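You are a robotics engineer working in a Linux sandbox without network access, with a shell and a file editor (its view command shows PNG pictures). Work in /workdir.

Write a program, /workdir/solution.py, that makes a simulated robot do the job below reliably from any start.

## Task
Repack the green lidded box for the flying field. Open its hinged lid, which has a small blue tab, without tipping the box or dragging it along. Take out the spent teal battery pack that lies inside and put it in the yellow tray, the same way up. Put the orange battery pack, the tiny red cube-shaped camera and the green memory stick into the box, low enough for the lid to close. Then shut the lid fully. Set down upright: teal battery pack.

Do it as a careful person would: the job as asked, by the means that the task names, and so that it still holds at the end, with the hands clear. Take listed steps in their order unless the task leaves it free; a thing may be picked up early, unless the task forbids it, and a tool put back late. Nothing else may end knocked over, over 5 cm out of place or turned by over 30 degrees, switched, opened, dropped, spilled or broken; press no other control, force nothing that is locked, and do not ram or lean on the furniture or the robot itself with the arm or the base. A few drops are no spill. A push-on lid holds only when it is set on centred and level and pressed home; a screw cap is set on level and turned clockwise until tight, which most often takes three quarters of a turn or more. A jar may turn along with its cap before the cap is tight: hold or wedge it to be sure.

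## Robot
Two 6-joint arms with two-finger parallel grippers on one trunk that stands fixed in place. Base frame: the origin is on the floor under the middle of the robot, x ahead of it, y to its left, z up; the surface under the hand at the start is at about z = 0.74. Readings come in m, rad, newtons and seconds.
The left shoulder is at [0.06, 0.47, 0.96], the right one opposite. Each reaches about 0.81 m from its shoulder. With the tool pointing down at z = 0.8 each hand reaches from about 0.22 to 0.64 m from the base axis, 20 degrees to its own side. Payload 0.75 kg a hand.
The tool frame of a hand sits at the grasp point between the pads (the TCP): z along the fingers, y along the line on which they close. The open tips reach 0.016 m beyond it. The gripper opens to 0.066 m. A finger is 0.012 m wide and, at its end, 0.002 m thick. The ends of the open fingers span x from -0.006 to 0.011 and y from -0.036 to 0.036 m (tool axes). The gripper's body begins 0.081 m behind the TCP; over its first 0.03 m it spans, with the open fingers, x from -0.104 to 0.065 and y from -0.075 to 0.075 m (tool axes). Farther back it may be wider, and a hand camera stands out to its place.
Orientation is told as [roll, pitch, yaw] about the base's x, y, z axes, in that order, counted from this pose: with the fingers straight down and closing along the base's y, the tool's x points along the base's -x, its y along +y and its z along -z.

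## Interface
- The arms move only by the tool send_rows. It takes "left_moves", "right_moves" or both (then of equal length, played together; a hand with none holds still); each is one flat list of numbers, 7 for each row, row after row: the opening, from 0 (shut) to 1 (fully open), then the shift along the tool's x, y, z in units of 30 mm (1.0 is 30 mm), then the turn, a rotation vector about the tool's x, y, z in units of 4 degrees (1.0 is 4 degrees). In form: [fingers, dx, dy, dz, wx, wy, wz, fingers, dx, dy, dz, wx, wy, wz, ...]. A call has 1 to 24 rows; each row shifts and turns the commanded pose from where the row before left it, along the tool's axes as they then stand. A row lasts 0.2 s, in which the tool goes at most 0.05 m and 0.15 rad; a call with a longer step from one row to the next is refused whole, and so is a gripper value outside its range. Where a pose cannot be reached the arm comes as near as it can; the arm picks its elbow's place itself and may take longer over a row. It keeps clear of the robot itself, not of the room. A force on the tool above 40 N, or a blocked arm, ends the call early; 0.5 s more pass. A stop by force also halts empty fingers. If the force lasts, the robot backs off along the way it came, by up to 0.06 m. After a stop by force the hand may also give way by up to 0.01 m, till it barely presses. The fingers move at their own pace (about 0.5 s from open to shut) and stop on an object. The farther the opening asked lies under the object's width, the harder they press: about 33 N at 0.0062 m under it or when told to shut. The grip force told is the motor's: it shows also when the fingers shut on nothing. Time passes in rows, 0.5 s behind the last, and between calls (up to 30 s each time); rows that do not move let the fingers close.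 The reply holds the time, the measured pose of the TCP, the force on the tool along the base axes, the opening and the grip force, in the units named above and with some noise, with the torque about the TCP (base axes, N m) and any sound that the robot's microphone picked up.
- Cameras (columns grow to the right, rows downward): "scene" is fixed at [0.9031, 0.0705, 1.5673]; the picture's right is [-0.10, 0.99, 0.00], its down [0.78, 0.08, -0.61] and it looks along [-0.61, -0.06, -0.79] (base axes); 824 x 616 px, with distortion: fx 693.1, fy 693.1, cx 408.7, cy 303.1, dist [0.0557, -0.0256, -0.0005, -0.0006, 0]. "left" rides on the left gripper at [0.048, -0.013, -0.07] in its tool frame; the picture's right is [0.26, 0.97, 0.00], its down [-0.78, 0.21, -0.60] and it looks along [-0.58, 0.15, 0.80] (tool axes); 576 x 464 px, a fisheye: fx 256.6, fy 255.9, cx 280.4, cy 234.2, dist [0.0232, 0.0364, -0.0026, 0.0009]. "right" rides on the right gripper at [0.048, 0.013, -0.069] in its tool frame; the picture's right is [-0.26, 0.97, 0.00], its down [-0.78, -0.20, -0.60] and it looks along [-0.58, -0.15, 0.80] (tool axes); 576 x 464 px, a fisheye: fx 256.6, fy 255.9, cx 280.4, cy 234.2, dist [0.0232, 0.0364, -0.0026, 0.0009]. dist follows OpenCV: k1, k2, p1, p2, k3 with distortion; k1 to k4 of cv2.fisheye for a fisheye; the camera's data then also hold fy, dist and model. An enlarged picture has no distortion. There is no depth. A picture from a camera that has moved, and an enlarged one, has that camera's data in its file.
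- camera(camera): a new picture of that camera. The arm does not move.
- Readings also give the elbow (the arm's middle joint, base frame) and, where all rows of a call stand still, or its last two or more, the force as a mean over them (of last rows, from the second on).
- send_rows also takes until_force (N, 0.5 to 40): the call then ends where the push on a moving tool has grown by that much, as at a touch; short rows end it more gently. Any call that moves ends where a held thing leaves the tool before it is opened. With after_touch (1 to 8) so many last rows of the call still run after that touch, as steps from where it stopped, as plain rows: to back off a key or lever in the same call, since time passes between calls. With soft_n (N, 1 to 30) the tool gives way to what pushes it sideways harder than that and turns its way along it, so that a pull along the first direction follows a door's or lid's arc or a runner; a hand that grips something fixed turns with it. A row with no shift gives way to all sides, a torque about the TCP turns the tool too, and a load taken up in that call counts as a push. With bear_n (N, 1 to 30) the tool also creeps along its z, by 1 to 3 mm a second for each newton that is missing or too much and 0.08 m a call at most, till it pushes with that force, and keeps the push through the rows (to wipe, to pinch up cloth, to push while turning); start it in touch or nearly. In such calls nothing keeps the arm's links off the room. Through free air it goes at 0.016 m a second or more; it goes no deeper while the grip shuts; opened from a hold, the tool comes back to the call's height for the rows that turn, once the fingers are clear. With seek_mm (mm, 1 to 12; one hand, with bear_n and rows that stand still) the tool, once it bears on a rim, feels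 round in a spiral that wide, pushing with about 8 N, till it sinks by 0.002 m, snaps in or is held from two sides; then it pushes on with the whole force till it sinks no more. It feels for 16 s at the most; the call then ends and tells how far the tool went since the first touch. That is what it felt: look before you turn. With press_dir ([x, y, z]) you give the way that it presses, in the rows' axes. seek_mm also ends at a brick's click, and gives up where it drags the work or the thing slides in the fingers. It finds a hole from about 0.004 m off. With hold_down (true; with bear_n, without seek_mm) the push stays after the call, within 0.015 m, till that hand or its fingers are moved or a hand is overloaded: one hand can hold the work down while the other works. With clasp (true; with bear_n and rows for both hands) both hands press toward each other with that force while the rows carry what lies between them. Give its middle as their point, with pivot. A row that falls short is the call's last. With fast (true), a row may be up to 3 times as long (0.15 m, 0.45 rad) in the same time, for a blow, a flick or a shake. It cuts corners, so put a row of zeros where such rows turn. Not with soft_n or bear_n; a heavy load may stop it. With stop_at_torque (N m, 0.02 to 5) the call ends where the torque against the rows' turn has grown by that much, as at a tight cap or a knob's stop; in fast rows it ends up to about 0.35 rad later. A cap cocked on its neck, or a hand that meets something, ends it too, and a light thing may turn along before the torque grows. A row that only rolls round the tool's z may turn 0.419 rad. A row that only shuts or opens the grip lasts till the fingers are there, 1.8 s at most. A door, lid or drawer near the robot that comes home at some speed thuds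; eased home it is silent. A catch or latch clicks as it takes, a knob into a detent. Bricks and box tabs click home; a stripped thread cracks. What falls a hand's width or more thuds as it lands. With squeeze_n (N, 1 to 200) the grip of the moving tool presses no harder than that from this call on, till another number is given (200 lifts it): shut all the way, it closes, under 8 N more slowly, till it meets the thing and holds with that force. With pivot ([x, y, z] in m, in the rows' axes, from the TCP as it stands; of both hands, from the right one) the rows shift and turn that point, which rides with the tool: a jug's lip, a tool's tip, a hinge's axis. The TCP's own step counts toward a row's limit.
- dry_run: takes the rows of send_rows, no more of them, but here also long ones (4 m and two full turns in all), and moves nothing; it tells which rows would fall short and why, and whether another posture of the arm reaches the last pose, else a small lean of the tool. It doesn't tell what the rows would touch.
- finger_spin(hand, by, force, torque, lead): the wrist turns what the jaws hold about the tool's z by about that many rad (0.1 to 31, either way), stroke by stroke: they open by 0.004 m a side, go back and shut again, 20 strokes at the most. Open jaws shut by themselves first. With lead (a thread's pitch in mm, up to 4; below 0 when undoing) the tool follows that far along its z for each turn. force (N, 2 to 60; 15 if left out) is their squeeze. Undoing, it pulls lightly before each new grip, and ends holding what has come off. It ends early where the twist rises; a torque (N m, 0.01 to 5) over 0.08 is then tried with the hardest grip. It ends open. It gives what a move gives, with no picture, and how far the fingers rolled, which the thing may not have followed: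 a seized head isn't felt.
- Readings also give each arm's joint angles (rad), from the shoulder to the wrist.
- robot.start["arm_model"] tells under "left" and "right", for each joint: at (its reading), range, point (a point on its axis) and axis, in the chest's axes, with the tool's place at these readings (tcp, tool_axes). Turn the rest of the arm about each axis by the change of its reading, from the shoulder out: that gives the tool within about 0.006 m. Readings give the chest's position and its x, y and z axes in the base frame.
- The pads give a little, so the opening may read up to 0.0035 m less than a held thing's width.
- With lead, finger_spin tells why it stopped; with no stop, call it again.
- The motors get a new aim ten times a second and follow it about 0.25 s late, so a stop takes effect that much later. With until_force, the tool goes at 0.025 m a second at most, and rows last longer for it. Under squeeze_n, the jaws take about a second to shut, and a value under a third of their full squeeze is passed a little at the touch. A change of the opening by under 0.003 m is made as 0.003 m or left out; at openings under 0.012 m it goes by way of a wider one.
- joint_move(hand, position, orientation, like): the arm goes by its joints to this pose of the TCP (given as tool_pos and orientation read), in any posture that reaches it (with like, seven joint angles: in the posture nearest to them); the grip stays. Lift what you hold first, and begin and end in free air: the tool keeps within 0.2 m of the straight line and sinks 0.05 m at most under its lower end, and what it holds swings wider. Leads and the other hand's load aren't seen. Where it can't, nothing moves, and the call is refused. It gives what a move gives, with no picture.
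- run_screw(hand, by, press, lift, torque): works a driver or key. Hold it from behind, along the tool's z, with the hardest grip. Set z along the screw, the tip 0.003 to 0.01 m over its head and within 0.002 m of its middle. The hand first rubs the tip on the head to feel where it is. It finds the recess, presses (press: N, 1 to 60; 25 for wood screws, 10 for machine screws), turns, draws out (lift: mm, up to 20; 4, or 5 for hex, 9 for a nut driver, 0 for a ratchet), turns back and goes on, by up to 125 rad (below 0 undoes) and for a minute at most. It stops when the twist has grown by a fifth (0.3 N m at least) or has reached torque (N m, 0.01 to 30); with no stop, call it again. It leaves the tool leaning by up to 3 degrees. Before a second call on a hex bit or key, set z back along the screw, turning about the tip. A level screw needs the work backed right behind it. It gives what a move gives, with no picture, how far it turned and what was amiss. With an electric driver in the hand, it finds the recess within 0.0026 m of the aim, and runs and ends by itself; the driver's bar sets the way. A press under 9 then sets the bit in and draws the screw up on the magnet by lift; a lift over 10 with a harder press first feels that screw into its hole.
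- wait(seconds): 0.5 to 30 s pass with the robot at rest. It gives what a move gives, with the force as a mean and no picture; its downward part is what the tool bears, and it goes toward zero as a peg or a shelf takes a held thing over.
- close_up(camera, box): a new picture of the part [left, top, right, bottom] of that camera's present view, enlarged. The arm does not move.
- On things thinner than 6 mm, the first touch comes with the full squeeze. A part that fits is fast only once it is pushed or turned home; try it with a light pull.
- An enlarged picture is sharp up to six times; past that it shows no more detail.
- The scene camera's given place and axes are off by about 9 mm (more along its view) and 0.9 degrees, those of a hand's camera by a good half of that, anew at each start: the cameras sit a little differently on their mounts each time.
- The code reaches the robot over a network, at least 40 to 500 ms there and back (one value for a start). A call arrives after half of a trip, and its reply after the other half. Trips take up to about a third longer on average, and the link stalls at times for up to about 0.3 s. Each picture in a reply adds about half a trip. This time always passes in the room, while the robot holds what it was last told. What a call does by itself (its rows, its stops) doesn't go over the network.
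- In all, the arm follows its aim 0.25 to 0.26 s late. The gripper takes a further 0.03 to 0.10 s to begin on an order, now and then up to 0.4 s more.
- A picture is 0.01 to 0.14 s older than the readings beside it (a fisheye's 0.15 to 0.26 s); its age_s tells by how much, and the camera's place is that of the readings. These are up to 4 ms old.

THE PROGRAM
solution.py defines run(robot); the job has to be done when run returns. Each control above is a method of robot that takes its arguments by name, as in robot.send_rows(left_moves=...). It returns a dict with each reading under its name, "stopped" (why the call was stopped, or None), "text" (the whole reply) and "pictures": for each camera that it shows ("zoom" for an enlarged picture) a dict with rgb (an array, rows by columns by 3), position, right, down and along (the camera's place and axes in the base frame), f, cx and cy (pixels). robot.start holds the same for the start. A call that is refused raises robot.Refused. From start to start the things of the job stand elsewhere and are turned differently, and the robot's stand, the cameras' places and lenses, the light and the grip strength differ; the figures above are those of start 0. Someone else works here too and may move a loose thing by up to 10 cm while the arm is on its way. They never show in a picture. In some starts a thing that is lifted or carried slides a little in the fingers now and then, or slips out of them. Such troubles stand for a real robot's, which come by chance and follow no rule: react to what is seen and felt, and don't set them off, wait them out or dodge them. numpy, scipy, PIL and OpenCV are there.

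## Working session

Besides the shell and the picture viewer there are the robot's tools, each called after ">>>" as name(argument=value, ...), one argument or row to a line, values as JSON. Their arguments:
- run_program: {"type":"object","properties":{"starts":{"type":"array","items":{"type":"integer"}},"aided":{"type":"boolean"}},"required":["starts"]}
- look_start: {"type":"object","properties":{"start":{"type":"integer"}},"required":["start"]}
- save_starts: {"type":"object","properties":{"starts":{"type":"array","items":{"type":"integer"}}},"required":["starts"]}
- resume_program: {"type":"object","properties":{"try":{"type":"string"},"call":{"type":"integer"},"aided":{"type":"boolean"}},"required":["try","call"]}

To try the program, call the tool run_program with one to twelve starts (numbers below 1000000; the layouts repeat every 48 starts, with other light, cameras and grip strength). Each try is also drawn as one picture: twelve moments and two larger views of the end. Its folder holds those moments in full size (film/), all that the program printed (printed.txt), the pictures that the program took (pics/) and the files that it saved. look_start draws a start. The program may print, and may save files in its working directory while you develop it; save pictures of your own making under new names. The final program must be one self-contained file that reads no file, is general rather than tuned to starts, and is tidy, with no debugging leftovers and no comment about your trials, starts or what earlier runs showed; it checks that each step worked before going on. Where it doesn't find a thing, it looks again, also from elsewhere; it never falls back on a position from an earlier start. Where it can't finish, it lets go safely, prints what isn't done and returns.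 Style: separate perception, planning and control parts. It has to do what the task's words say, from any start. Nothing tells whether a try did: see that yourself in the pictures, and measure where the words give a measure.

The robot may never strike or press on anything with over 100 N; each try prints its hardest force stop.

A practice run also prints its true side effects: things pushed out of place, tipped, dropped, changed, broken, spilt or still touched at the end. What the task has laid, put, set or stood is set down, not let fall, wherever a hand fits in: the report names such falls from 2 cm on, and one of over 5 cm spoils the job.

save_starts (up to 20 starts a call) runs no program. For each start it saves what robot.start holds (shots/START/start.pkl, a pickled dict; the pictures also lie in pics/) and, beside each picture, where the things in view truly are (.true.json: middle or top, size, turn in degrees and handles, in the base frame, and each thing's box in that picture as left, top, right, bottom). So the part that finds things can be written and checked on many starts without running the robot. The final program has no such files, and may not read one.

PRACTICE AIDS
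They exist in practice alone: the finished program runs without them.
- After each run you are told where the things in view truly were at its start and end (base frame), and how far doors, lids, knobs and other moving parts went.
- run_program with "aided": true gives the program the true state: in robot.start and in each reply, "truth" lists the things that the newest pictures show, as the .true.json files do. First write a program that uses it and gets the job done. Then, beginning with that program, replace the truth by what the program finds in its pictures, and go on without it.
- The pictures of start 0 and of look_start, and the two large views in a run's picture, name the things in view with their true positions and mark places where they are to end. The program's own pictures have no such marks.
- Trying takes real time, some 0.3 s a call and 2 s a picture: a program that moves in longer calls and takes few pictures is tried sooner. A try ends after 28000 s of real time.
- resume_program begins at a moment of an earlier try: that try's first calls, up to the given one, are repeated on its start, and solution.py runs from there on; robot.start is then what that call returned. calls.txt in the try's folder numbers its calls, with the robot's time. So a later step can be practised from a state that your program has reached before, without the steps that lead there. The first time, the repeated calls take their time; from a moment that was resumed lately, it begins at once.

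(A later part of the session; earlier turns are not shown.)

```bash
cd /workdir && sed -n 1,420p src/b_perception.py
```

```text
# ----------------------------------------------------------------------------
# Perception
# ----------------------------------------------------------------------------

TABLE_Z = 0.74
BOX_HALF = np.array([0.12, 0.08])
BOX_HEIGHT, BOX_FLOOR, TRAY_FLOOR = 0.07, 0.004, 0.002
HINGE = np.array([0.0, 0.081, 0.071])
TAB = np.array([0.0, -0.086, 0.073])
LID_EDGE, PLUG_AREA, PLUG_OFFSET = 0.0068, 1.4e-4, 0.0245
LID_RESTING, LID_DOWN, LID_KNOWN = rad(2.6), rad(7), rad(2)


class Part:
    """A convex piece of a thing. One with a `facing` is a face that shows only from that side."""

    def __init__(self, corners, hinged=False, facing=None):
        self.corners, self.hinged, self.facing = corners, hinged, facing
        self.low, self.high = corners.min(0), corners.max(0)

    def outline(self, eye):
        """The corners on the outline as seen from `eye`, in turn, or None."""
        toward = np.clip(eye, self.low, self.high) - eye
        if not toward.any() or (self.facing is not None and unit(toward) @ self.facing > -0.05):
            return None
        flat = (self.corners - eye) @ frame(toward, np.roll(toward, 1) + [0.3, -0.2, 0.1])
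        order = cv2.convexHull((flat[:, :2] / flat[:, 2:]).astype(np.float32), returnPoints=False)
        return self.corners[order[:, 0]] if len(order) > 2 else None


class Shape:
    """The coloured part of a thing, with its origin under its middle; `size` is that of the whole thing."""

    def __init__(self, colour, size, parts, symmetry=np.pi, mark=None, capped=False, slack=0.0008):
        self.colour, self.size, self.parts = colour, np.array(size), parts
        self.symmetry, self.mark, self.capped, self.slack = symmetry, mark, capped, slack
        self.convex = not any(part.hinged for part in parts)


def pack_shape(colour, height):
    x, y = 0.0315, 0.017
    faces = [Part(block([-x, -y, height], [x, y, height]), facing=Z)]
    faces += [Part(block([-x, s * y, 0.001], [x, s * y, height]), facing=s * Y) for s in (-1, 1)]
    return Shape(colour, (0.074, 0.035, height), faces, capped=True)


def finger_parts(width, whole=False):
    """The ends of both fingers, or the whole fingers, in the tool frame."""
    sections = [(0.016, -0.0011, 0.0089, -0.0009, 0.0004), (-0.024, -0.0147, 0.0177, 0.0024, 0.0161)]
    sections += [(-0.062, -0.03, 0.024, 0.002, 0.03)] * whole
    corners = np.vstack([block([x0, y0 + width / 2, z], [x1, y1 + width / 2, z]) for z, x0, x1, y0, y1 in sections])
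    return [Part(corners * [1, s, 1]) for s in (-1, 1)]


def in_hand(parts):
    return Placed(Shape("dark", (0, 0, 0), parts), np.zeros(4), 0.0)


SHAPES = {
    "box": Shape("green", (0.24, 0.16, 0.074), [
        Part(np.vstack([rounded(0.1186, 0.0786, 0.0104, 0.0), rounded(0.12, 0.08, 0.0104, BOX_HEIGHT)])),
        Part(block([-0.12, -0.161, 0.0], [0.12, 0.0, 0.0025]), hinged=True)],
        mark=("teal", block(TAB - [0.008, 0.001, 0], TAB + [0.008, 0.001, 0.002])), slack=0.0002),
    "tray": Shape("yellow", (0.12, 0.10, 0.02), [
        Part(np.vstack([rounded(0.058, 0.048, 0.008, 0.0), rounded(0.06, 0.05, 0.008, 0.02)]))]),
    "orange pack": pack_shape("orange", 0.038),
    "teal pack": pack_shape("teal", 0.044),
    "stick": Shape("green", (0.061, 0.017, 0.008), [
        Part(np.vstack([rounded(0.0185, 0.0085, 0.002, z) for z in (0.001, 0.007)]))]),
    "camera": Shape("red", (0.041, 0.019, 0.019), [
        Part(np.vstack([rounded(0.0095, 0.0095, 0.002, z) for z in (0.001, 0.018)]))],
        symmetry=np.pi / 2, mark=("dark", block([0.014, -0.003, 0.01], [0.017, 0.003, 0.014]))),
}
NEW_THINGS = ("orange pack", "camera", "stick")


class Placed:
    """A shape at a pose: x, y, yaw and the angle of the lid, if it has one."""

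    def __init__(self, shape, pose, floor=TABLE_Z):
        self.shape, self.pose, self.floor = shape, np.array(pose, float), floor
        self.origin, self.axes = np.array([pose[0], pose[1], floor]), rot_z(pose[2])
        self.hinge, self.lid_axes = self.origin + self.axes @ HINGE, self.axes @ rot_x(-pose[3])

    def point(self, local):
        return self.origin + np.asarray(local, float) @ self.axes.T

    def lid_point(self, local):
        """Where the point that has these box coordinates when the lid is shut is now."""
        return self.hinge + (np.asarray(local, float) - HINGE) @ self.lid_axes.T

    def local(self, points):
        return (points - self.origin) @ self.axes

    def covers(self, point):
        return bool(np.all(abs(self.local(point)[:2]) < self.shape.size[:2] / 2))

    def outlines(self, eye):
        for part in self.shape.parts:
            origin, axes = (self.hinge, self.lid_axes) if part.hinged else (self.origin, self.axes)
            corners = part.outline((eye - origin) @ axes)
            if corners is not None:
                yield origin + corners @ axes.T, part.hinged

    def outline_points(self, eye, spacing):
        return np.vstack([np.linspace(a, b, int(np.linalg.norm(b - a) / spacing) + 1, endpoint=False)
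                          for corners, _ in self.outlines(eye) for a, b in zip(corners, np.roll(corners, -1, 0))])

    def misses(self, eye, rays):
        """For each ray: its angle outside the outline, how far off the outline is there, and the angle's
        derivatives by a shift and a turn of the camera and by the pose."""
        miss, hinged = np.full(len(rays), 1.0), np.zeros(len(rays))
        normal, start, edge = np.tile(np.eye(3)[:, None], (1, len(rays), 1))
        for corners, on_lid in self.outlines(eye):
            starts, edges = corners - eye, np.roll(corners, -1, 0) - corners
            normals = unit(np.cross(edges, starts))
            angles = rays @ normals.T
            nearer = angles.max(1) < miss
            k = angles.argmax(1)[nearer]
            miss[nearer], hinged[nearer] = angles.max(1)[nearer], on_lid
            normal[nearer], start[nearer], edge[nearer] = normals[k], starts[k], edges[k]
        across = np.cross(rays, edge)
        depth = (np.cross(start, edge) * across).sum(1) / ((across ** 2).sum(1) + 1e-15)
        depth = np.clip(depth, *np.sort([np.linalg.norm(p, axis=1) for p in (start, start + edge)], 0) * [[0.4], [1]])
        spot, pull = eye + rays * depth[:, None], normal / depth[:, None]
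        by_yaw = np.cross(pull, spot - self.origin)[:, 2]
        by_lid = np.cross(spot - self.hinge, pull) @ self.axes[:, 0] * hinged
        return miss, depth, np.column_stack([pull, np.cross(rays, normal), -pull[:, :2], by_yaw, by_lid])


class Picture:
    """A white-balanced picture with its colour masks and its camera's place and lens."""

    HUES = {"red": (-22, 8, 0.36), "orange": (8, 30, 0.36), "yellow": (36, 66, 0.4),
            "green": (92, 162, 0.24), "teal": (172, 215, 0.2)}

    def __init__(self, data):
        u, _, vt = np.linalg.svd(np.column_stack([data["right"], data["down"], data["along"]]))
        self.eye, self.axes = np.array(data["position"], float), u @ vt
        self.focal, self.centre = np.array([data["f"], data["fy"]]), np.array([data["cx"], data["cy"]])
        self.matrix = np.array([[data["f"], 0, data["cx"]], [0, data["fy"], data["cy"]], [0, 0, 1]])
        self.dist, self.fisheye = np.array(data["dist"], float), data["model"] == "fisheye"
        rgb = cv2.GaussianBlur(data["rgb"].astype(np.float32), (0, 0), 0.8)
        top = rgb.max(2)
        grey = top - rgb.min(2) < 0.25 * top
        self.rgb = rgb / np.median(rgb[grey & (top >= np.percentile(top[grey], 80))], 0)
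        hue, saturation, self.value = cv2.split(cv2.cvtColor(self.rgb, cv2.COLOR_RGB2HSV))
        chroma = saturation * self.value
        self.masks = {name: ((hue - low) % 360 < high - low) & (chroma > np.clip(least * self.value, 0.05, least / 2))
                      for name, (low, high, least) in self.HUES.items()}
        self.masks["dark"] = (chroma < 0.06) & (self.value < 0.33)
        pale = (saturation < 0.24) & (chroma < 0.1) & (self.value > 0.33)
        _, labels, stats, _ = cv2.connectedComponentsWithStats(pale.astype(np.uint8))
        self.masks["table"] = pale & (stats[labels, cv2.CC_STAT_AREA] > 2500)
        rows, columns = np.indices(top.shape)
        self.usable = np.pad(np.ones(np.subtract(top.shape, 12), bool), 6)
        if self.fisheye:
            self.usable &= np.hypot(columns - self.centre[0], rows - self.centre[1]) < 1.06 * self.focal[0]

    def in_frame(self, origin, axes):
        """The same picture with its camera's place given in another frame."""
        other = copy.copy(self)
        other.eye, other.axes = (self.eye - origin) @ axes, axes.T @ self.axes
        return other

    def fisheye_radius(self, angle):
        return angle * np.polyval([*self.dist[::-1], 1.0], angle ** 2)

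    def rays(self, pixels):
        pixels = np.asarray(pixels, float).reshape(-1, 2)
        if not self.fisheye:
            flat = cv2.undistortPoints(pixels[:, None], self.matrix, self.dist)[:, 0]
            return unit(np.c_[flat, np.ones(len(flat))]) @ self.axes.T
        flat, table = (pixels - self.centre) / self.focal, np.linspace(0, 1.5, 150)
        angle = np.interp(np.linalg.norm(flat, axis=1), self.fisheye_radius(table), table)
        return np.c_[unit(flat) * np.sin(angle)[:, None], np.cos(angle)] @ self.axes.T

    def pixels(self, points):
        local = (np.reshape(points, (-1, 3)) - self.eye) @ self.axes
        angle = np.arctan2(np.hypot(local[:, 0], local[:, 1]), local[:, 2])
        if self.fisheye:
            return unit(local[:, :2]) * self.fisheye_radius(np.minimum(angle, 1.8))[:, None] * self.focal + self.centre
        radius = np.tan(np.minimum(angle, 0.9))
        radius *= np.polyval([*self.dist[[4, 1, 0]], 1.0], radius ** 2)
        return unit(local[:, :2]) * radius[:, None] * self.focal + self.centre

    def on_level(self, pixels, z):
        rays = self.rays(pixels)
        return self.eye + rays * ((z - self.eye[2]) / np.minimum(rays[:, 2:], -1e-3))

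    def sample(self, image, pixels):
        """The image's values at these pixels; zero outside the picture."""
        column, row = np.moveaxis(np.clip(np.rint(pixels).astype(int), 0, np.array(image.shape[::-1]) - 1), -1, 0)
        return image[row, column] * self.usable[row, column]

    def gaps(self, rim, points):
        """How many pixels each of an array of points lies from the nearest pixel of a rim."""
        blank = np.ones(self.value.shape, np.uint8)
        blank[tuple(np.rint(rim).astype(int).T[::-1])] = 0
        distance = cv2.distanceTransform(blank, cv2.DIST_L2, 3)
        return self.sample(distance, self.pixels(points)).reshape(points.shape[:-1])

    def shows(self, mask, points):
        """The share of these points that fall on the mask."""
        return self.sample(self.masks[mask], self.pixels(points)).mean()

    def silhouette(self, placed, grown=0):
        image = np.zeros(self.value.shape, np.uint8)
        for corners, _ in placed.outlines(self.eye):
            rim = np.linspace(corners, np.roll(corners, -1, 0), 8, endpoint=False, axis=1)
            cv2.fillPoly(image, [np.rint(self.pixels(rim) * 8).astype(np.int32)], 1, shift=3)
        return cv2.dilate(image, disc(grown)) > 0

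    def conflicts(self, placed, patch):
        """The share of a patch that lies outside a thing's outline, and of the outline in which bare table shows."""
        core = cv2.erode((self.silhouette(placed) & self.usable).astype(np.uint8), disc(2)) > 0
        spilt = (patch & ~self.silhouette(placed, 2)).sum() / patch.sum()
        return spilt, (core & self.masks["table"] & ~patch).sum() / max(core.sum(), 1)

    def patches(self, mask, shape):
        """The patches of a mask that are on the table and about large enough to be this shape, with their middles."""
        gap = 2 + int(shape.capped * 0.005 * self.focal[0] / max(self.eye[2] - TABLE_Z, 0.1))
        closed = cv2.morphologyEx((mask & self.usable).astype(np.uint8), cv2.MORPH_CLOSE, disc(gap))
        _, labels, stats, middles = cv2.connectedComponentsWithStats(closed)
        chosen = []
        for label in 1 + np.argsort(-stats[1:, cv2.CC_STAT_AREA])[:6]:
            spot = self.on_level(middles[label], TABLE_Z + shape.size[2])[0]
            area = stats[label, cv2.CC_STAT_AREA] * (np.linalg.norm(spot - self.eye) / self.focal[0]) ** 2
            grazing = shape.convex and unit(self.eye - spot)[2] < 0.35
            if 0.04 < area / shape.size[:2].prod() < 5 and Clutter.spans(spot) and not grazing:
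                chosen.append(label)
        if chosen and not shape.convex:
            return [(np.isin(labels, chosen), np.average(middles[chosen], 0, stats[chosen, cv2.CC_STAT_AREA]))]
        return [(labels == label, middles[label]) for label in chosen]

    def grey_specks(self, free):
        """The mask of the small, compact grey patches that lie amid green."""
        green = 1 - self.rgb[..., ::2].mean(2) / np.maximum(self.rgb[..., 1], 1e-3)
        grey = (abs(green) < 0.2) & (self.value > 0.13) & free
        _, labels, stats, _ = cv2.connectedComponentsWithStats(grey.astype(np.uint8))
        width, height, area = stats[:, 2:].T
        specks = np.zeros(grey.shape, bool)
        for label in np.flatnonzero((area > 12) & (area < 1500) & (area > 0.56 * width * height)):
            speck = labels == label
            near, far = (cv2.dilate(speck.astype(np.uint8), disc(radius)) > 0 for radius in (2, 6))
            ring = far & ~near & free
            if ring.any() and self.masks["green"][ring].mean() > 0.8:
                specks |= speck & (np.median(green[ring]) - np.median(green[speck]) > 0.17)
        return specks

    def stick_heading(self, plug):
        """The yaw of a stick whose plug shows at this point: its body is lighter than the shade along both sides."""
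        yaws, aside = grid(rad(np.arange(0, 360, 2)), [0.0, -0.0012, 0.0012])
        along, across = np.meshgrid(np.arange(-0.04, -0.009, 0.002), [-0.0105, -0.0062, 0.0062, 0.0105])
        lines = np.stack([along, across, 0 * along + 0.0015], -1).reshape(-1, 3) + aside[:, None, None] * Y
        pixels = self.pixels(plug + lines @ np.swapaxes(rot_z(yaws), 1, 2)).reshape(len(yaws), -1, 2).astype(np.float32)
        light = np.log(cv2.remap(self.value, pixels[..., 0], pixels[..., 1], cv2.INTER_LINEAR) + 0.01)
        light = light.reshape(len(yaws), 4, -1)
        contrast = np.clip(light[:, 1:3] - light[:, ::3], -0.25, 0.25).mean(2).min(1)
        return yaws[contrast.argmax()], contrast.max()

    def rim(self, mask, backdrop, convex=False, most=500):
        """Points on the mask's border, to a part of a pixel, where one of the backdrops lies beyond it."""
        contours = cv2.findContours(mask.astype(np.uint8), cv2.RETR_EXTERNAL, cv2.CHAIN_APPROX_NONE)[0]
        points = np.vstack(contours)[:, 0]
        points = points[::len(points) // most + 1]
        if convex:
            depth = cv2.distanceTransform(hull(mask).astype(np.uint8), cv2.DIST_L2, 3)
            points = points[depth[points[:, 1], points[:, 0]] < 2.1 + 0.06 * depth.max()]
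        slopes = np.gradient(cv2.GaussianBlur(mask.astype(np.float32), (0, 0), 2.0))
        outward = -unit(np.column_stack([slope[points[:, 1], points[:, 0]] for slope in slopes[::-1]]))
        steps = np.arange(-2.5, 3.1, 0.5)
        across = (points[:, None] + outward[:, None] * steps[:, None]).astype(np.float32)
        profile = cv2.remap(self.rgb, across[..., 0], across[..., 1], cv2.INTER_LINEAR)
        inner, change = profile[:, :1], profile[:, -1:] - profile[:, :1]
        passed = np.clip(((profile - inner) * change).sum(2) / ((change ** 2).sum(2) + 1e-9), 0, 1)
        border = points + outward * (steps[-1] + 0.25 - 0.5 * passed.sum(1))[:, None]
        beyond = np.any([self.masks[name] for name in backdrop], 0)
        return border[self.sample(beyond, across[:, -1]) & self.sample(beyond, points + 4.5 * outward)]


def disc(radius):
    return cv2.getStructuringElement(cv2.MORPH_ELLIPSE, (2 * radius + 1,) * 2)


def hull(mask):
    image = np.zeros(mask.shape, np.uint8)
    return cv2.fillConvexPoly(image, cv2.convexHull(cv2.findNonZero(mask.astype(np.uint8))), 1) > 0


class Fit:
    """A shape's pose and the camera's error (shift, turn), fitted together to the rays along the shape's outline."""

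    def __init__(self, placed, eye, rays, pixel, camera_spread, pose_spread, first_shift=np.zeros(3)):
        prior = np.zeros((10, 10))
        prior[:6, :6], prior[6:, 6:] = np.linalg.inv(camera_spread), np.diag(np.power(pose_spread, -2.0))
        start, change = placed.pose, np.r_[first_shift, np.zeros(7)]
        for reach in (30, 20, 12, 8, 5, 3, 2, 2, 1.5, 1.5, 1.5):
            miss, depth, slopes = placed.misses(eye + change[:3], rays @ turn(change[3:6]).T)
            noise = np.hypot(0.6 * pixel, 0.0004 / depth)
            weight = min(0.25, 24 / len(rays)) / noise ** 2 / (1 + (miss / (reach * noise)) ** 2) ** 2
            information = slopes.T @ (weight[:, None] * slopes) + prior
            change -= np.linalg.solve(information, slopes.T @ (weight * miss) + prior @ change)
            placed = Placed(placed.shape, start + change[6:], placed.floor)
        self.placed, self.camera, self.spread = placed, change[:6], np.linalg.inv(information)
        self.agreement = np.mean(abs(miss) < 2.5 * noise)
        self.strain = change[:6] @ prior[:6, :6] @ change[:6]
        self.score, self.filled, self.whole, self.marked, self.news = 0.0, 0.0, 0.0, False, True


class World:
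    """Kalman filter over the poses of the things and the errors of the cameras and arms."""

    SCENE, SHAKE = slice(0, 6), slice(6, 12)
    SCENE_SPREAD = np.r_[[0.008] * 3, [0.012] * 3]
    SHAKE_SPREAD = np.r_[[0.0007] * 3, [0.0025] * 3]

    def __init__(self, models):
        spreads = [self.SCENE_SPREAD, self.SHAKE_SPREAD] + [model.SPREAD for model in models]
        spreads += [np.ones(4)] * (len(SHAPES) + 1)
        ends = np.cumsum([len(spread) for spread in spreads])
        slots = [slice(begin, end) for begin, end in zip(ends[1:], ends[2:])]
        self.slots = dict(zip([*models, *SHAPES, "sighting"], slots))
        self.mean, self.spread = np.zeros(ends[-1]), np.diag(np.concatenate(spreads) ** 2)
        for model in models:
            model.errors = self.mean[self.slots[model]]
        self.floors, self.leads, self.handled = {}, {}, set()
        self.fingers_seen, self.latched = set(), True
        self.clutter = Clutter()

    def __contains__(self, name):
        return name in self.floors

    def __getitem__(self, name):
        return Placed(SHAPES[name], self.mean[self.slots[name]], self.floors[name])

    def forget(self, name, hand=None):
        """A thing's place is no longer known. It is likely near where it was, or under the hand that had it."""
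        spot = self.mean[self.slots[name]] if hand is None else hand
        self.leads[name] = np.array([*spot[:2], TABLE_Z])
        self.floors.pop(name, None)
        if hand is not None:
            self.handled.add(name)

    def reset(self, slot, mean, spread):
        self.spread[slot], self.spread[:, slot] = 0.0, 0.0
        self.mean[slot], self.spread[slot, slot] = mean, np.diag(np.square(spread))

    def expect(self, name, pose, floor):
        """The robot has just put a thing about here."""
        self.floors[name] = floor
        self.reset(self.slots[name], pose, [0.005, 0.005, 0.1, 1e-3])

    def disturb(self, lid):
        """The robot has touched the box, and should have left its lid at about this angle."""
        slot = self.slots["box"]
        self.spread[slot, slot] += np.diag(np.square([0.004, 0.004, 0.03, 0.0]))
        self.set_lid(lid, 0.2)
        self.latched = None

    def set_lid(self, angle, spread):
        end = self.slots["box"].stop
        self.reset(slice(end - 1, end), angle, [spread])

    def floor_under(self, picture, pixel, height):
        """Where a thing of this height that shows at this pixel stands, and what it stands in."""
        spot = picture.on_level(pixel, TABLE_Z + 0.8 * height)[0]
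        if "box" in self and self["box"].pose[3] > 0.5 and self["box"].covers(spot):
            return spot, TABLE_Z + BOX_FLOOR, ["green"]
        if "tray" in self and self["tray"].covers(spot):
            return spot, TABLE_Z + TRAY_FLOOR, ["yellow"]
        return spot, TABLE_Z, []

    def observe(self, data, model=None, q=None, width=None, held=None):
        """Learn from a picture of the scene camera, or of the camera on this arm. Returns the Picture;
        its `found` names the things that it showed. `held` is the grasp of a thing in a hand."""
        picture = Picture(data)
        view = View(self, picture, model, q)
        if model:
            load = [Part(held.corners)] if held and held.model is model else []
            if not load:
                self.find_fingers(view, width)
            hand = in_hand(finger_parts(width, whole=True) + load)
            picture.usable &= ~picture.in_frame(*model.pose(q)).silhouette(hand, 4)
        taken = np.zeros(picture.value.shape, bool)
        picture.found = []
        for name in SHAPES:
            if held and held.name == name:
                continue
            if self.find(name, view, ~taken):
                picture.found.append(name)
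                self.turn_by_mark(name, picture)
            elif name in NEW_THINGS and name in self.handled and self.glimpse(name, picture):
                picture.found.append(name)
            if name == "box" and name in picture.found:
                self.judge_seam(picture)
            if name == "box" and name in self:
                tab = Shape("teal", (0, 0, 0), [Part(block(TAB - HINGE - 0.018, TAB - HINGE + 0.018), hinged=True)])
                taken = picture.masks["green"] & picture.silhouette(self[name], 3)
                taken |= picture.masks["teal"] & picture.silhouette(Placed(tab, self[name].pose))
        if not held:
            self.clutter.add(picture, [self[name] for name in self.floors])
        return picture

    def glimpse(self, name, picture):
        """Whether a thing that cannot be made out whole shows in the open box. On the green floor the stick
        shows by its plug."""
        box, floor, shape = self["box"], TABLE_Z + BOX_FLOOR, SHAPES[name]
        if box.pose[3] < rad(80) or self.floors.get(name, floor) < floor:
            return False
        if self.floors.get(name, floor) > floor:
            top = np.column_stack(grid(np.linspace(-0.014, 0.014, 8), [-0.006, 0, 0.006], [shape.size[2]]))
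            return picture.shows(shape.colour, self[name].point(top)) > 0.4
        if name == "stick":
            others = [picture.silhouette(bulk(self[other]), 1) for other in self.floors if other not in ("box", name)]
            specks, area = picture.grey_specks(picture.usable & ~np.any(others, 0)), PLUG_AREA
        else:
            specks, area = picture.masks[shape.colour] & picture.usable, shape.size[1] ** 2
```

```bash
cd /workdir && sed -n 420,740p src/b_perception.py
```

```text
            specks, area = picture.masks[shape.colour] & picture.usable, shape.size[1] ** 2
        _, _, stats, middles = cv2.connectedComponentsWithStats(specks.astype(np.uint8))
        for label in 1 + np.argsort(-stats[1:, cv2.CC_STAT_AREA])[:12]:
            spot, mouth = (picture.on_level(middles[label], floor + z)[0] for z in (0.7 * shape.size[2], BOX_HEIGHT))
            size = stats[label, cv2.CC_STAT_AREA] * (np.linalg.norm(spot - picture.eye) / picture.focal[0]) ** 2
            if box.covers(spot) and box.covers(mouth) and 0.3 < size / area < (3 if name == "stick" else 6):
                if name not in self or np.linalg.norm(self[name].origin - spot) > 0.06:
                    self.expect(name, [*spot[:2], box.pose[2], 0.0], floor)
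                return True
        return False

    def judge_seam(self, picture):
        """From close in front, a lid that is off its catch shows a dark gap, and a shut one does not."""
        box = self["box"]
        eye = box.local(picture.eye)
        if box.pose[3] > LID_DOWN or eye[1] > -0.14 or np.linalg.norm(eye) > 0.35:
            return
        x, z = np.meshgrid(np.r_[-0.1:-0.03:0.002, 0.03:0.1:0.002], np.arange(0.05, 0.09, 0.0005))
        wall = box.point(np.stack([x, np.full_like(x, -BOX_HALF[1]), z], -1))
        values = picture.sample(picture.value, picture.pixels(wall)).reshape(x.shape)
        values = values[:, np.all(values > 0, 0)]
        if values.shape[1] > 20:
            gap = 0.0005 * np.median((values < 0.7 * np.median(values[:16], 0)).sum(0))
            self.latched = bool(gap < 0.004)
            self.set_lid(0.0 if self.latched else LID_RESTING, 0.002)
            picture.found.append("seam")

    def below_seam(self, data, model, q, tip):
        """How far below the seam this point of the tool touches the front wall, by the lid's lighter top."""
        picture = View(self, Picture(data), model, q).picture
        position, tool = model.pose(q)
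        x, z = np.meshgrid(np.arange(-0.006, 0.0061, 0.001), np.arange(-0.004, 0.03, 0.00025))
        wall = position + tool @ tip + np.stack([x, 0 * x, z], -1) @ self["box"].axes.T
        pixels = picture.pixels(wall).reshape(*x.shape, 2).astype(np.float32)
        profile = np.median(cv2.remap(picture.value, pixels[..., 0], pixels[..., 1], cv2.INTER_LINEAR), 1)
        dark = profile <= (profile.min() + np.median(profile[-24:])) / 2
        return z[dark, 0].max() - LID_EDGE

    def find_fingers(self, view, width):
        """The fingertips in the picture show how the camera sits on the hand."""
        picture, slot = view.picture.in_frame(*view.model.pose(view.q)), self.slots[view.model]
        rim = picture.rim(picture.value < 0.42, ["table", "green", "yellow"], most=20000)
        fingers = in_hand(finger_parts(width))
        mount = np.eye(len(self.mean))[slot][ArmModel.CAMERA]
        spread = mount @ self.spread @ mount.T
        outline = fingers.outline_points(picture.eye, 0.001)
        outline = outline[outline[:, 2] > -0.004]
        across, along = np.arange(-8, 9) * 0.0015, np.arange(-6, 7) * 0.003
        shifts = np.column_stack(grid(across, across, along)) @ picture.axes.T
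        strains = np.einsum("ij,jk,ik->i", shifts, np.linalg.inv(spread[:3, :3]), shifts)
        gaps = picture.gaps(rim, outline - shifts[:, None])
        shift = shifts[np.argmin(np.minimum(gaps, 6).mean(1) + 0.02 * strains)]
        rays = picture.rays(rim)
        rays = rays[(rays @ unit(outline - picture.eye - shift).T).max(1) > np.cos(0.025)]
        if len(rays) > 60:
            fit = Fit(fingers, picture.eye, rays, 1 / picture.focal[0], spread, [1e-4, 1e-4, 1e-3, 1e-3], shift)
            seen = (outline - picture.eye - fit.camera[:3]) @ turn(fit.camera[3:]) + picture.eye
            fit.filled = np.mean(picture.gaps(rim, seen) < 2.5)
            if fit.agreement > 0.8 and fit.filled > 0.85 and fit.strain < 30:
                self.absorb(fit, mount, spread)
                self.fingers_seen.add(view.model)
                view.update()

    def find(self, name, view, free):
        """Look for a thing among the patches of its colour, and take in the best sighting."""
        shape, picture = SHAPES[name], view.picture
        sightings = []
        for patch, middle in picture.patches(picture.masks[shape.colour] & free, shape):
            spot, floor, holder = self.floor_under(picture, middle, shape.size[2])
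            if name in ("box", "tray"):
                floor, holder = TABLE_Z, []
            rim = picture.rim(patch, ["table"] + ["dark"] * shape.capped + holder, shape.convex)
            if len(rim) < 12 or shape.colour in holder:
                continue
            patch = hull(patch) if shape.convex else patch
            news = name not in self or not shape.convex or max(picture.conflicts(self[name], patch)) > 0.12
            for guess, pose_spread in self.guesses(name, spot, floor, picture):
                fit = Fit(guess, picture.eye, picture.rays(rim), 1 / picture.focal[0], view.spread, pose_spread)
                fit.news = news
                view.judge(fit, patch, free | bool(holder))
                if fit.score > 0 and (fit.marked or pose_spread[3] < LID_KNOWN):
                    sightings.append(fit)
                    if fit.score > 0.85:
                        break
        sightings.sort(key=lambda fit: -fit.score - 0.15 * (fit.marked and name == "box"))
        return (any(self.take_in(name, fit, view) for fit in sightings[:4] if fit.score > sightings[0].score - 0.35) or
                any(self.take_in(name, fit, view, anew=True) for fit in sightings if self.convinces(name, fit)))

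    def convinces(self, name, fit):
        """Whether a sighting can stand by itself. To overrule what is known, it has to show most of the thing,
        and nearly all of it if the known pose explains the picture too."""
        if name in self and (fit.whole < 0.7 or np.linalg.norm(fit.placed.origin - self[name].origin) > 0.16):
            return False
        return fit.score > 0.7 and fit.filled > (0.55 if fit.news else 0.85)

    def turn_by_mark(self, name, picture):
        """Of the poses that give the same outline, take the one in which the thing's mark lies right."""
        shape, placed = SHAPES[name], self[name]
        if shape.mark and placed.pose[3] < 0.2:
            colour, points = shape.mark
            turns = np.arange(0, 2 * np.pi, shape.symmetry)
            shares = [picture.shows(colour, placed.point(points @ rot_z(angle).T)) for angle in turns]
            if max(shares) > sorted(shares)[-2] + 0.3:
                self.mean[self.slots[name]][2] += turns[np.argmax(shares)]

    def guesses(self, name, spot, floor, picture):
        """Poses to start a fit from: the last known one, then turned ones at the spot where the colour shows."""
        shape, yaw, lids = SHAPES[name], 0.0, [(0.0, 1e-3)]
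        if name in self:
            x, y, yaw, lid = self[name].pose
            lids = [(lid, self.lid_spread(name))]
            if name == "box":
                lids += [(angle, 0.06) for angle in self.tab_angles(picture) if abs(angle - lid) > 0.1]
            if np.hypot(x - spot[0], y - spot[1]) < 0.06 + shape.size[0] / 2:
                for angle, spread in lids:
                    yield Placed(shape, [x, y, yaw, angle], floor), [0.03, 0.03, 0.3, spread]
        for turned in np.arange(0, shape.symmetry, np.pi / 4):
            yield Placed(shape, [*spot[:2], yaw + turned, lids[0][0]], floor), [0.03, 0.03, 0.5, lids[0][1]]

    def is_sharp(self, name):
        """Whether a thing has been seen well enough to tell how it is turned."""
        return np.diag(self.spread)[self.slots[name]][2] < 0.08 ** 2

    def lid_spread(self, name="box"):
        return np.sqrt(np.diag(self.spread)[self.slots[name]][3])

    def tab_angles(self, picture):
        """The angles of the lid at which the picture shows something like its tab."""
        box, angles = self["box"], rad(np.arange(0, 121))
        arc = box.hinge + rot_x(-angles) @ (TAB - HINGE) @ box.axes.T - picture.eye
        _, _, stats, middles = cv2.connectedComponentsWithStats((picture.masks["teal"] & picture.usable).astype(np.uint8))
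        for area, middle in zip(stats[1:, cv2.CC_STAT_AREA], middles[1:]):
            misses = np.linalg.norm(np.cross(arc, picture.rays(middle)[0]), axis=1)
            size = area * (np.linalg.norm(arc[misses.argmin()]) / picture.focal[0]) ** 2
            if misses.min() < 0.018 and 3e-5 < size < 6e-4:
                yield angles[misses.argmin()]

    def absorb(self, fit, slopes, spread):
        """Hand what a fit found out about the camera on to all that the camera's place depends on."""
        gain = self.spread @ slopes.T @ np.linalg.inv(spread)
        self.mean += gain @ fit.camera
        self.spread -= gain @ (spread - fit.spread[:6, :6]) @ gain.T
        return gain

    def take_in(self, name, fit, view, anew=False):
        """Merge a sighting with what was known of the thing, if they agree. With `anew` it counts in any case:
        then the thing has been moved, or was not known."""
        new, old = self.slots["sighting"], self.slots[name]
        if not anew and name not in self:
            return False
        before = self.mean.copy(), self.spread.copy()
        gain = self.absorb(fit, view.slopes, view.spread)
        view.update(fit.camera)
        self.mean[new], self.spread[:, new] = fit.placed.pose, gain @ fit.spread[:6, 6:]
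        self.spread[new] = self.spread[:, new].T
        self.spread[new, new] = fit.spread[6:, 6:]
        accepted = anew or self.merge(new, old, SHAPES[name])
        if accepted:
            self.mean[old], self.spread[old] = self.mean[new], self.spread[new]
            self.spread[:, old] = self.spread[:, new]
            self.floors[name] = fit.placed.floor
        else:
            self.mean[:], self.spread = before
        view.update()
        return accepted

    def merge(self, new, old, shape):
        """Tell the filter that two poses are one, unless they lie too far apart for that."""
        slopes = np.eye(len(self.mean))[new][:3] - np.eye(len(self.mean))[old][:3]
        gap = slopes @ self.mean
        gap[2] = wrap(gap[2], shape.symmetry)
        self.mean[new][2] = self.mean[old][2] + gap[2]
        slack = shape.slack * np.array([1, 1, 2 / shape.size[0]])
        gap_spread = slopes @ self.spread @ slopes.T + np.diag(slack ** 2)
        if gap @ np.linalg.solve(gap_spread, gap) > 20:
            return False
        gain = self.spread @ slopes.T @ np.linalg.inv(gap_spread)
        self.mean -= gain @ gap
        self.spread -= gain @ gap_spread @ gain.T
        return True


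class View:
    """Keeps a picture's camera where the filter believes it to be, and tells how sure that is."""

    def __init__(self, world, picture, model, q):
        self.world, self.picture, self.model, self.q = world, picture, model, q
        self.told = picture.eye, picture.axes
        world.reset(world.SHAKE, 0.0, world.SHAKE_SPREAD * (1.0 if model else 0.2))
        self.update()

    def place(self):
        """The camera's position and axes by the filter's present mean."""
        (eye, axes), mean = self.told, self.world.mean
        if self.model:
            (told, told_tool), (position, tool) = self.model.kin.pose(self.q), self.model.pose(self.q)
            mount = self.model.errors[ArmModel.CAMERA]
            eye = position + tool @ ((eye - told) @ told_tool + mount[:3])
            axes = tool @ turn(mount[3:]) @ told_tool.T @ axes
        error = mean[World.SHAKE] + (0.0 if self.model else mean[World.SCENE])
        return eye + error[:3], turn(error[3:]) @ axes

    def update(self, fitted=None):
        """Follow a change of the mean. What it lacks of a fitted correction is put down to this picture alone."""
        world, picture = self.world, self.picture
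        if fitted is not None:
            eye, axes = self.place()
            world.mean[World.SHAKE] += np.r_[picture.eye + fitted[:3] - eye,
                                             turn_vector(turn(fitted[3:]) @ picture.axes @ axes.T)]
        picture.eye, picture.axes = self.place()
        self.slopes = np.zeros((6, len(world.mean)))
        self.slopes[:, World.SHAKE] = np.eye(6)
        for index in range(len(world.mean))[world.slots[self.model] if self.model else World.SCENE]:
            world.mean[index] += 1e-5
            eye, axes = self.place()
            world.mean[index] -= 1e-5
            self.slopes[:, index] = np.r_[eye - picture.eye, turn_vector(axes @ picture.axes.T)] / 1e-5
        self.spread = self.slopes @ world.spread @ self.slopes.T

    def judge(self, fit, patch, free):
        """Tell of a fit how well it explains a patch of colour (score, 0 to 1), how much of it the patch fills,
        how much of it lies in the free part of the picture, and whether the thing's mark shows where it should."""
        picture, placed = copy.copy(self.picture), fit.placed
        picture.eye, picture.axes = picture.eye + fit.camera[:3], turn(fit.camera[3:]) @ picture.axes
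        inside, (spilt, bare) = picture.silhouette(placed) & picture.usable, picture.conflicts(placed, patch)
        fit.filled = (inside & (cv2.dilate(patch.astype(np.uint8), disc(1)) > 0)).sum() / max(inside.sum(), 1)
        fit.score = fit.agreement * (1 - spilt) * (1 - 0.5 * bare) * min(1.0, 0.6 + 0.6 * fit.filled)
        if fit.agreement < 0.6 or spilt > 0.25 or fit.filled < 0.25 or bare > 0.3 or fit.strain > 30:
            fit.score = 0.0
        corners = np.vstack([corners for corners, _ in placed.outlines(picture.eye)])
        fit.whole = picture.sample(free, picture.pixels(corners)).mean()
        if placed.shape.mark:
            colour, points = placed.shape.mark
            fit.marked = picture.shows(colour, placed.lid_point(points)) > 0.3


def bulk(placed, margin=0.0):
    """A thing as a plain block that takes in its marks and caps."""
    half = placed.shape.size / 2 + [margin, margin, 0]
    parts = [Part(block(-half * [1, 1, 0], half * [1, 1, 2]))]
    parts += [Part(block(part.low - [0.004, 0.014, 0.004], part.high + 0.005), hinged=True)
              for part in placed.shape.parts if part.hinged]
    return Placed(Shape(placed.shape.colour, placed.shape.size, parts), placed.pose, placed.floor)


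class Clutter:
    """Map of how high anything that is no part of the job may stand on the table, and of where the table is bare."""

    LOW, HIGH, CELL = np.array([0.1, -0.55]), np.array([0.85, 0.55]), 0.005
    LEVELS = np.arange(0.0, 0.121, 0.01)
    BERTH = -5 * np.maximum(np.hypot(*np.mgrid[-9:10, -9:10]) * CELL - 0.02, 0)

    def __init__(self):
        lines = [np.arange(low + self.CELL / 2, high, self.CELL) for low, high in zip(self.LOW, self.HIGH)]
        self.feet = np.stack(np.meshgrid(*lines, [TABLE_Z], indexing="ij"), -1)[:, :, 0]
        self.bounds = []
        self.heights = np.zeros(self.feet.shape[:2])
        self.table, self.bare, self.shaded = np.zeros((3, *self.heights.shape), bool)

    @classmethod
    def spans(cls, spot):
        return bool(np.all((spot[:2] > cls.LOW) & (spot[:2] < cls.HIGH)))

    def cells(self, points):
        cells = np.clip((points[..., :2] - self.LOW) / self.CELL, 0, np.array(self.heights.shape) - 1).astype(int)
        return cells[..., 0], cells[..., 1]

    def height_at(self, points):
        return self.heights[self.cells(points)]

    def edge_distance(self, points):
        return ndimage.distance_transform_edt(self.table)[self.cells(points)] * self.CELL

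    def outline_table(self, bare):
        """The scene camera shows the table's near and right edges; beyond its view the table goes on."""
        labels, count = ndimage.label(bare)
        if count:
            near, right = np.argwhere(labels == 1 + np.bincount(labels.ravel())[1:].argmax()).min(0) + 2
            self.table[near:, right:] = True

    def add(self, picture, known):
        """Whatever stands on a cell shows, from its foot to its top, within the sharp edges of the picture."""
        _, labels, stats, _ = cv2.connectedComponentsWithStats((picture.value < 0.37).astype(np.uint8))
        blind = (labels > 0) & (stats[labels, cv2.CC_STAT_AREA] > 6000)
        blind = (cv2.dilate((blind | ~picture.usable).astype(np.uint8), disc(5)) > 0)
        for placed in known:
            blind |= picture.silhouette(bulk(placed, 0.004), 5)
        smooth = cv2.GaussianBlur(picture.value, (0, 0), 1.0)
        edges = (np.hypot(*np.gradient(smooth)) > 0.022 * (smooth + 0.3)) & ~blind
        edges = cv2.morphologyEx(edges.astype(np.uint8), cv2.MORPH_CLOSE, disc(2))
        stuff = np.zeros(edges.shape, np.uint8)
        for contour in cv2.findContours(edges, cv2.RETR_EXTERNAL, cv2.CHAIN_APPROX_SIMPLE)[0]:
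            if cv2.contourArea(contour) > 25:
                cv2.fillConvexPoly(stuff, cv2.convexHull(contour), 1)
        pixels = picture.pixels(self.feet).reshape(*self.heights.shape, 2)
        shown, covered = picture.sample(~blind, pixels), picture.sample(stuff > 0, pixels)
        bare = shown & ~covered & picture.sample(picture.masks["table"], pixels)
        if not picture.fisheye:
            self.outline_table(bare)
        self.bare = (self.bare | bare) & self.table
        columns = self.feet[shown & covered][:, None] + self.LEVELS[:, None] * Z
        pixels = picture.pixels(columns).reshape(-1, len(self.LEVELS), 2)
        seen, hidden = (np.cumprod(levels, 1).sum(1) for levels in (picture.sample(~blind & (stuff > 0), pixels),
                                                                    ~picture.sample(~blind & (stuff == 0), pixels)))
        bound = np.where(shown, 0.0, np.inf)
        bound[shown & covered] = np.where(seen > 3, hidden, seen) * self.LEVELS[1]
        self.bounds.append(bound)
        for placed in known:
            reach = placed.shape.size[:2] / 2 + np.clip(0.85 * placed.shape.size[2], 0.013, 0.04)
            self.shaded |= np.all(abs(placed.local(self.feet)[..., :2]) < reach, -1)
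        ranked = np.sort(self.bounds, 0)
        heights = np.take_along_axis(ranked, np.isfinite(ranked).sum(0)[None] // 2, 0)[0]
        heights = np.where(np.isfinite(heights) & self.table & ~self.shaded, heights, 0.0)
        tall = ndimage.minimum_filter(heights * (heights > 0.05), 2)
        self.heights = np.maximum(ndimage.maximum_filter(heights, 3), ndimage.grey_dilation(tall, structure=self.BERTH))
```

```bash
cd /workdir && sed -n 1,300p src/e_task.py
```

```text
# ----------------------------------------------------------------------------
# The job
# ----------------------------------------------------------------------------

class Setback(Exception):
    """A step did not work; it may be tried anew from the state in which things now are."""


class Worker:
    """Looking and getting about."""

    def __init__(self, robot):
        self.models = [ArmModel(robot.start, side) for side in ("left", "right")]
        self.rig, self.world = Rig(robot, self.models), World(self.models)
        self.arms, self.held = self.rig.arms, None
        self.world.observe(robot.start["pictures"]["scene"])
        for arm in self.arms.values():
            self.world.observe(robot.start["pictures"][arm.side], arm.model, arm.q, arm.width)
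        for arm in self.arms.values():
            self.rig.align(arm)

    def obstacles(self, parked=True):
        """What is in the way, with the other arm parked or where it is now."""
        things = {name: self.world[name] for name in self.world.floors}
        postures = {model: rest_joints(model) if parked else arm.q for model, arm in self.arms.items()}
        return Obstacles(things, self.world.clutter, postures)

    def look(self, arm=None):
        """Take in a picture of this arm's camera, or of the scene camera; returns the names of what it showed."""
        if arm is None:
            return self.world.observe(self.rig.picture("scene"), held=self.held).found
        self.rig.hold(arm)
        return self.world.observe(self.rig.picture(arm.side), arm.model, arm.q, arm.width, self.held).found

    def follow(self, arm, path):
        if not self.rig.move({arm: path}):
            raise Setback(f"the {arm.side} arm was stopped")

    def glide(self, arm, path, step):
        """Follow a path at about this step a row."""
        self.follow(arm, np.vstack([joint_line(a, b, step) for a, b in zip([arm.goal, *path], path)]))

    def travel(self, arm, q, opening=None):
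        """Go to q by a free way, with the fingers set to this opening on the way."""
        if not np.isfinite(q).all():
            raise Setback(f"that is out of the {arm.side} arm's reach")
        holding = self.held and self.held.model is arm.model
        opening = arm.opening if opening is None or holding else opening
        balls = self.held.balls if holding else np.vstack([hand_balls(arm.opening), hand_balls(opening)])
        corners = route(self.obstacles(parked=False), arm.model, arm.goal, q, balls)
        if corners is None:
            self.follow(arm, arm.shifted(-0.04 * arm.model.pose(arm.goal)[1][:, 2]))
            raise Setback(f"no free way for the {arm.side} arm")
        arm.opening = opening
        legs = [joint_line(a, b, 0.02 if holding else 0.03) for a, b in zip([arm.goal, *corners], corners)]
        self.follow(arm, np.vstack([[*leg, leg[-1]] for leg in legs]))

    def park(self, arm):
        if np.any(abs(arm.goal - rest_joints(arm.model)) > 0.1):
            self.travel(arm, rest_joints(arm.model))

    def take_turn(self, model):
        """The arm of this model, once the other is out of its way."""
        for other, arm in self.arms.items():
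            if other is not model:
                self.park(arm)
        return self.arms[model]

    def overview(self):
        """Look with the scene camera, with both arms out of its way."""
        for arm in self.arms.values():
            self.park(arm)
        return self.look()

    def view(self, model, target, distance):
        """Look at a point from about this distance with this arm, if it can."""
        for q in viewpoints(self.obstacles(), model, target, distance, self.arms[model].goal)[:1]:
            arm = self.take_turn(model)
            self.travel(arm, q, OPEN_WIDTH)
            return self.look(arm)
        return []

    def nearest_first(self, spot):
        return sorted(self.models, key=lambda model: np.linalg.norm(spot - model.kin.shoulder))

    def find(self, name):
        """Unless a thing's place is known, look for it: from the scene camera, then all over the table,
        beginning where it was lost."""
        if name in self.world or name in self.overview():
            return
        spots = [self.world[holder].origin for holder in ("box", "tray") if holder in self.world]
        spots += [np.array([x, y, TABLE_Z]) for y in (0.12, 0.28, -0.06, -0.24) for x in (0.3, 0.5)]
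        if name in self.world.leads:
            lead = self.world.leads[name]
            spots = sorted([lead, *spots], key=lambda spot: np.linalg.norm(spot - lead))
        for arm_rank in (0, 1):
            for spot in spots:
                if name in self.view(self.nearest_first(spot)[arm_rank], spot, 0.27):
                    return
        raise Setback(f"the {name} is nowhere to be seen")

    def survey(self):
        """Let each arm look at the box from two places or more, which also shows how far its readings are off."""
        self.find("box")
        for model in self.models:
            for count, (offset, distance) in enumerate(((0.06, 0.34), (0.14, 0.24), (0.22, 0.2), (0.0, 0.22))):
                if count < 2 or model not in self.world.fingers_seen:
                    middle = self.world["box"].origin
                    self.view(model, middle + offset * unit((model.kin.shoulder - middle) * [1, 1, 0]), distance)
        return True


class Catch:
    """Undoing the catch. With the box clamped between the hands, one fingertip of the front hand bears down in
    the seam under the lid, and the hand rolls about it till the other fingertip has lifted the tab."""

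    DOWN_FORCE = 10.0

    def __init__(self, worker, front, rear):
        self.worker, self.rig, self.box = worker, worker.rig, worker.world["box"]
        self.front, self.rear = front, rear
        self.pry, self.stay = worker.arms[front.model], worker.arms[rear.model]

    def heights(self):
        """Of the fingertip at the seam and of the one under the tab."""
        return [self.box.local(self.pry.point(self.front.tip * [1, side, 1]))[2] for side in (1, -1)]

    def below_seam(self):
        pry = self.pry
        below = self.worker.world.below_seam(self.rig.picture(pry.side), pry.model, pry.q, self.front.tip)
        trace("below", round(below * 1e3, 1))
        return below

    def steered(self, q, rise=0.0, roll=0.0):
        weights = np.diag([0.25, 1, 1]) @ self.box.axes.T
        return self.pry.model.steer(q, self.front.tip, rise * Z, self.front.end * roll, weights)

    def go(self, q, slow=1):
        done = self.rig.move({self.pry: [q], self.stay: [self.stay.goal]}, slow)
        trace("catch", self.box.local(self.pry.point(self.front.tip, q))[2].round(4) * 1e3, self.box.local(self.pry.point(self.front.tip)) * 1e3, round(self.heights()[1] * 1e3, 1), self.box.local(self.stay.point(self.rear.tip)) * 1e3, "A", self.box.local(self.pry.point(self.front.tip * [1, -1, 1]))[:2] * 1e3, "roll", round((self.pry.aim - self.pry.q)[5] * 30 / PRY_OPENING * self.front.end))
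        if not done:
            raise Setback("an arm was stopped at the catch")

    def clamp(self, force, down=0.0):
        self.pry.push(force * self.box.axes @ self.front.inward - down * Z, self.front.tip)
        self.stay.push(force * self.box.axes @ self.rear.inward - down / 2 * Z, self.rear.tip)
        trace("clamp", force, down)
        self.go(self.pry.goal, slow=4)

    def find_seam(self):
        """Slide the fingertip up the wall till the picture shows it caught in the seam, and let the box down again."""
        start, rise, belows = self.pry.goal, 0.0, [self.below_seam()]
        seam = self.heights()[0] + belows[0]
        while rise < 0.02:
            rise += 0.003 if belows[-1] > 0.003 else 0.0015
            self.go(self.steered(start, rise))
            belows.append(self.below_seam())
            lifted = self.heights()[0] + belows[-1] - seam
            if belows[-1] > 0.002:
                seam += lifted / 2
            caught = belows[-1] < 0.0015 and lifted > 0.0012 and belows[-2] - belows[-1] < 0.0006
            if caught or lifted > 0.004 or belows[-1] < -0.003:
                break
        self.go(self.steered(start, rise - max(lifted, 0.0) - 0.001))

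    def prise(self):
        start, seam = self.pry.goal, self.heights()[0]
        for roll in np.arange(rad(5), 2 * PRY_ROLL, rad(2.5)):
            self.go(self.steered(start, roll=roll))
            pivot, lifter = self.heights()
            if abs(pivot - seam) > 0.005 or lifter > pivot:
                break

    def undo(self, squeeze):
        try:
            self.pry.push(np.zeros(3))
            self.go(self.steered(self.pry.goal, self.front.point[2] - self.heights()[0]))
            for force in (6, 12):
                self.clamp(force)
            self.find_seam()
            self.clamp(squeeze, self.DOWN_FORCE)
            self.prise()
            for share in (0.4, 0.0):
                self.clamp(share * squeeze, share * self.DOWN_FORCE)
        finally:
            self.worker.world.disturb(LID_RESTING / 2)
            for arm in (self.pry, self.stay):
                arm.push(np.zeros(3))
            self.rig.move({self.pry: self.pry.shifted(self.box.axes @ [0, -0.03, 0.012], 0.006),
                           self.stay: self.stay.shifted(self.box.axes @ [0, 0.003, 0])})
        self.worker.follow(self.pry, self.pry.shifted(self.box.axes @ [0, -0.04, 0.04]))
        self.worker.look(self.pry)


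class Lid:
    """Opening and shutting the box."""

    def __init__(self, worker):
        self.worker, self.rig, self.world = worker, worker.rig, worker.world
        self.squeeze = 25.0

    def angle(self):
        return self.world["box"].pose[3]

    def is_known(self):
        return self.world.lid_spread() < LID_KNOWN and (self.angle() > LID_DOWN or self.world.latched is not None)

    def is_shut(self):
        return self.angle() < LID_DOWN and self.world.latched

    def measure(self):
        """Look till it is known how far the lid stands open or, if it is down, whether its catch holds."""
        worker = self.worker
        looks = [self.inspect if self.angle() < LID_DOWN else worker.look, worker.overview, self.inspect]
        looks += [lambda model=model: worker.view(model, self.world["box"].origin, 0.36) for model in worker.models]
        for look in looks:
            if not self.is_known():
                look()
        if not self.is_known():
            raise Setback("the lid cannot be made out")

    def inspect(self):
        """Look at the seam of the lid from the front."""
        worker = self.worker
        front, _, _ = catch_braces(worker.obstacles(), worker.models)
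        arm = worker.take_turn(front.model)
        worker.travel(arm, front.approach(self.world["box"])[0], OPEN_WIDTH)
        self.world.set_lid(self.angle(), 0.2)
        worker.look(arm)

    def open_further(self):
        """One step towards the open lid; True if it is seen to be open."""
        self.measure()
        if self.angle() > LID_OPEN - rad(9):
            return True
        if self.is_shut():
            self.undo_catch()
        elif self.angle() < rad(35):
            self.lead(lifting_stroke(self.worker.obstacles(parked=False), self.worker.models), LID_HALF_OPEN)
        else:
            self.push(LID_OPEN)
        return False

    def shut_further(self):
        """One step towards the shut lid; True if it is seen to be shut."""
        self.measure()
        if self.is_shut():
            return True
        self.push(LID_HALF_OPEN if self.angle() > LID_HALF_OPEN + rad(15) else 0.0)
        return False

    def place_braces(self):
        """Bring both hands close to their walls, looking on the way."""
        worker = self.worker
        *braces, cost = catch_braces(worker.obstacles(), worker.models)
        if not np.isfinite(cost):
            raise Setback("no room for the hands at the catch")
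        planned = self.world["box"]
        for brace in braces:
            arm = worker.arms[brace.model]
            worker.travel(arm, brace.approach(self.world["box"])[0], brace.opening)
            for stage in (1, 2):
                worker.look(arm)
                box = self.world["box"]
                q = brace.approach(box)[stage]
                if np.linalg.norm(box.origin - planned.origin) > 0.02 or not np.isfinite(q).all():
                    raise Setback("the box has been moved")
                worker.glide(arm, [q], 0.012)
                self.rig.settle(arm)
            arm.push(np.zeros(3))
            self.rig.hold(arm)
        return braces

    def undo_catch(self):
        catch = Catch(self.worker, *self.place_braces())
        squeeze, self.squeeze = self.squeeze, min(self.squeeze + 3, 31)
        catch.undo(squeeze)

    def push(self, target):
        stroke = pushing_stroke(self.worker.obstacles(), self.worker.models, target)
        if stroke.model:
            self.worker.take_turn(stroke.model)
        self.lead(stroke, target)

    def lead(self, stroke, target):
        worker = self.worker
        if stroke.path is None:
            raise Setback("no arm can get at the lid")
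        arm = worker.arms[stroke.model]
        trace("stroke", arm.side, round(stroke.cost, 1), round(np.degrees(target)))
        worker.travel(arm, stroke.path[0], 0.0)
        self.rig.settle(arm)
        try:
            worker.glide(arm, stroke.path[1:-1], 0.007)
        finally:
            _, back, up = self.world["box"].local(arm.point(TIP)) - HINGE
            self.world.disturb(np.clip(np.arctan2(up, -back), *sorted([self.angle(), target])))
        trace("led", arm.lag(TIP) * 1e3)
```

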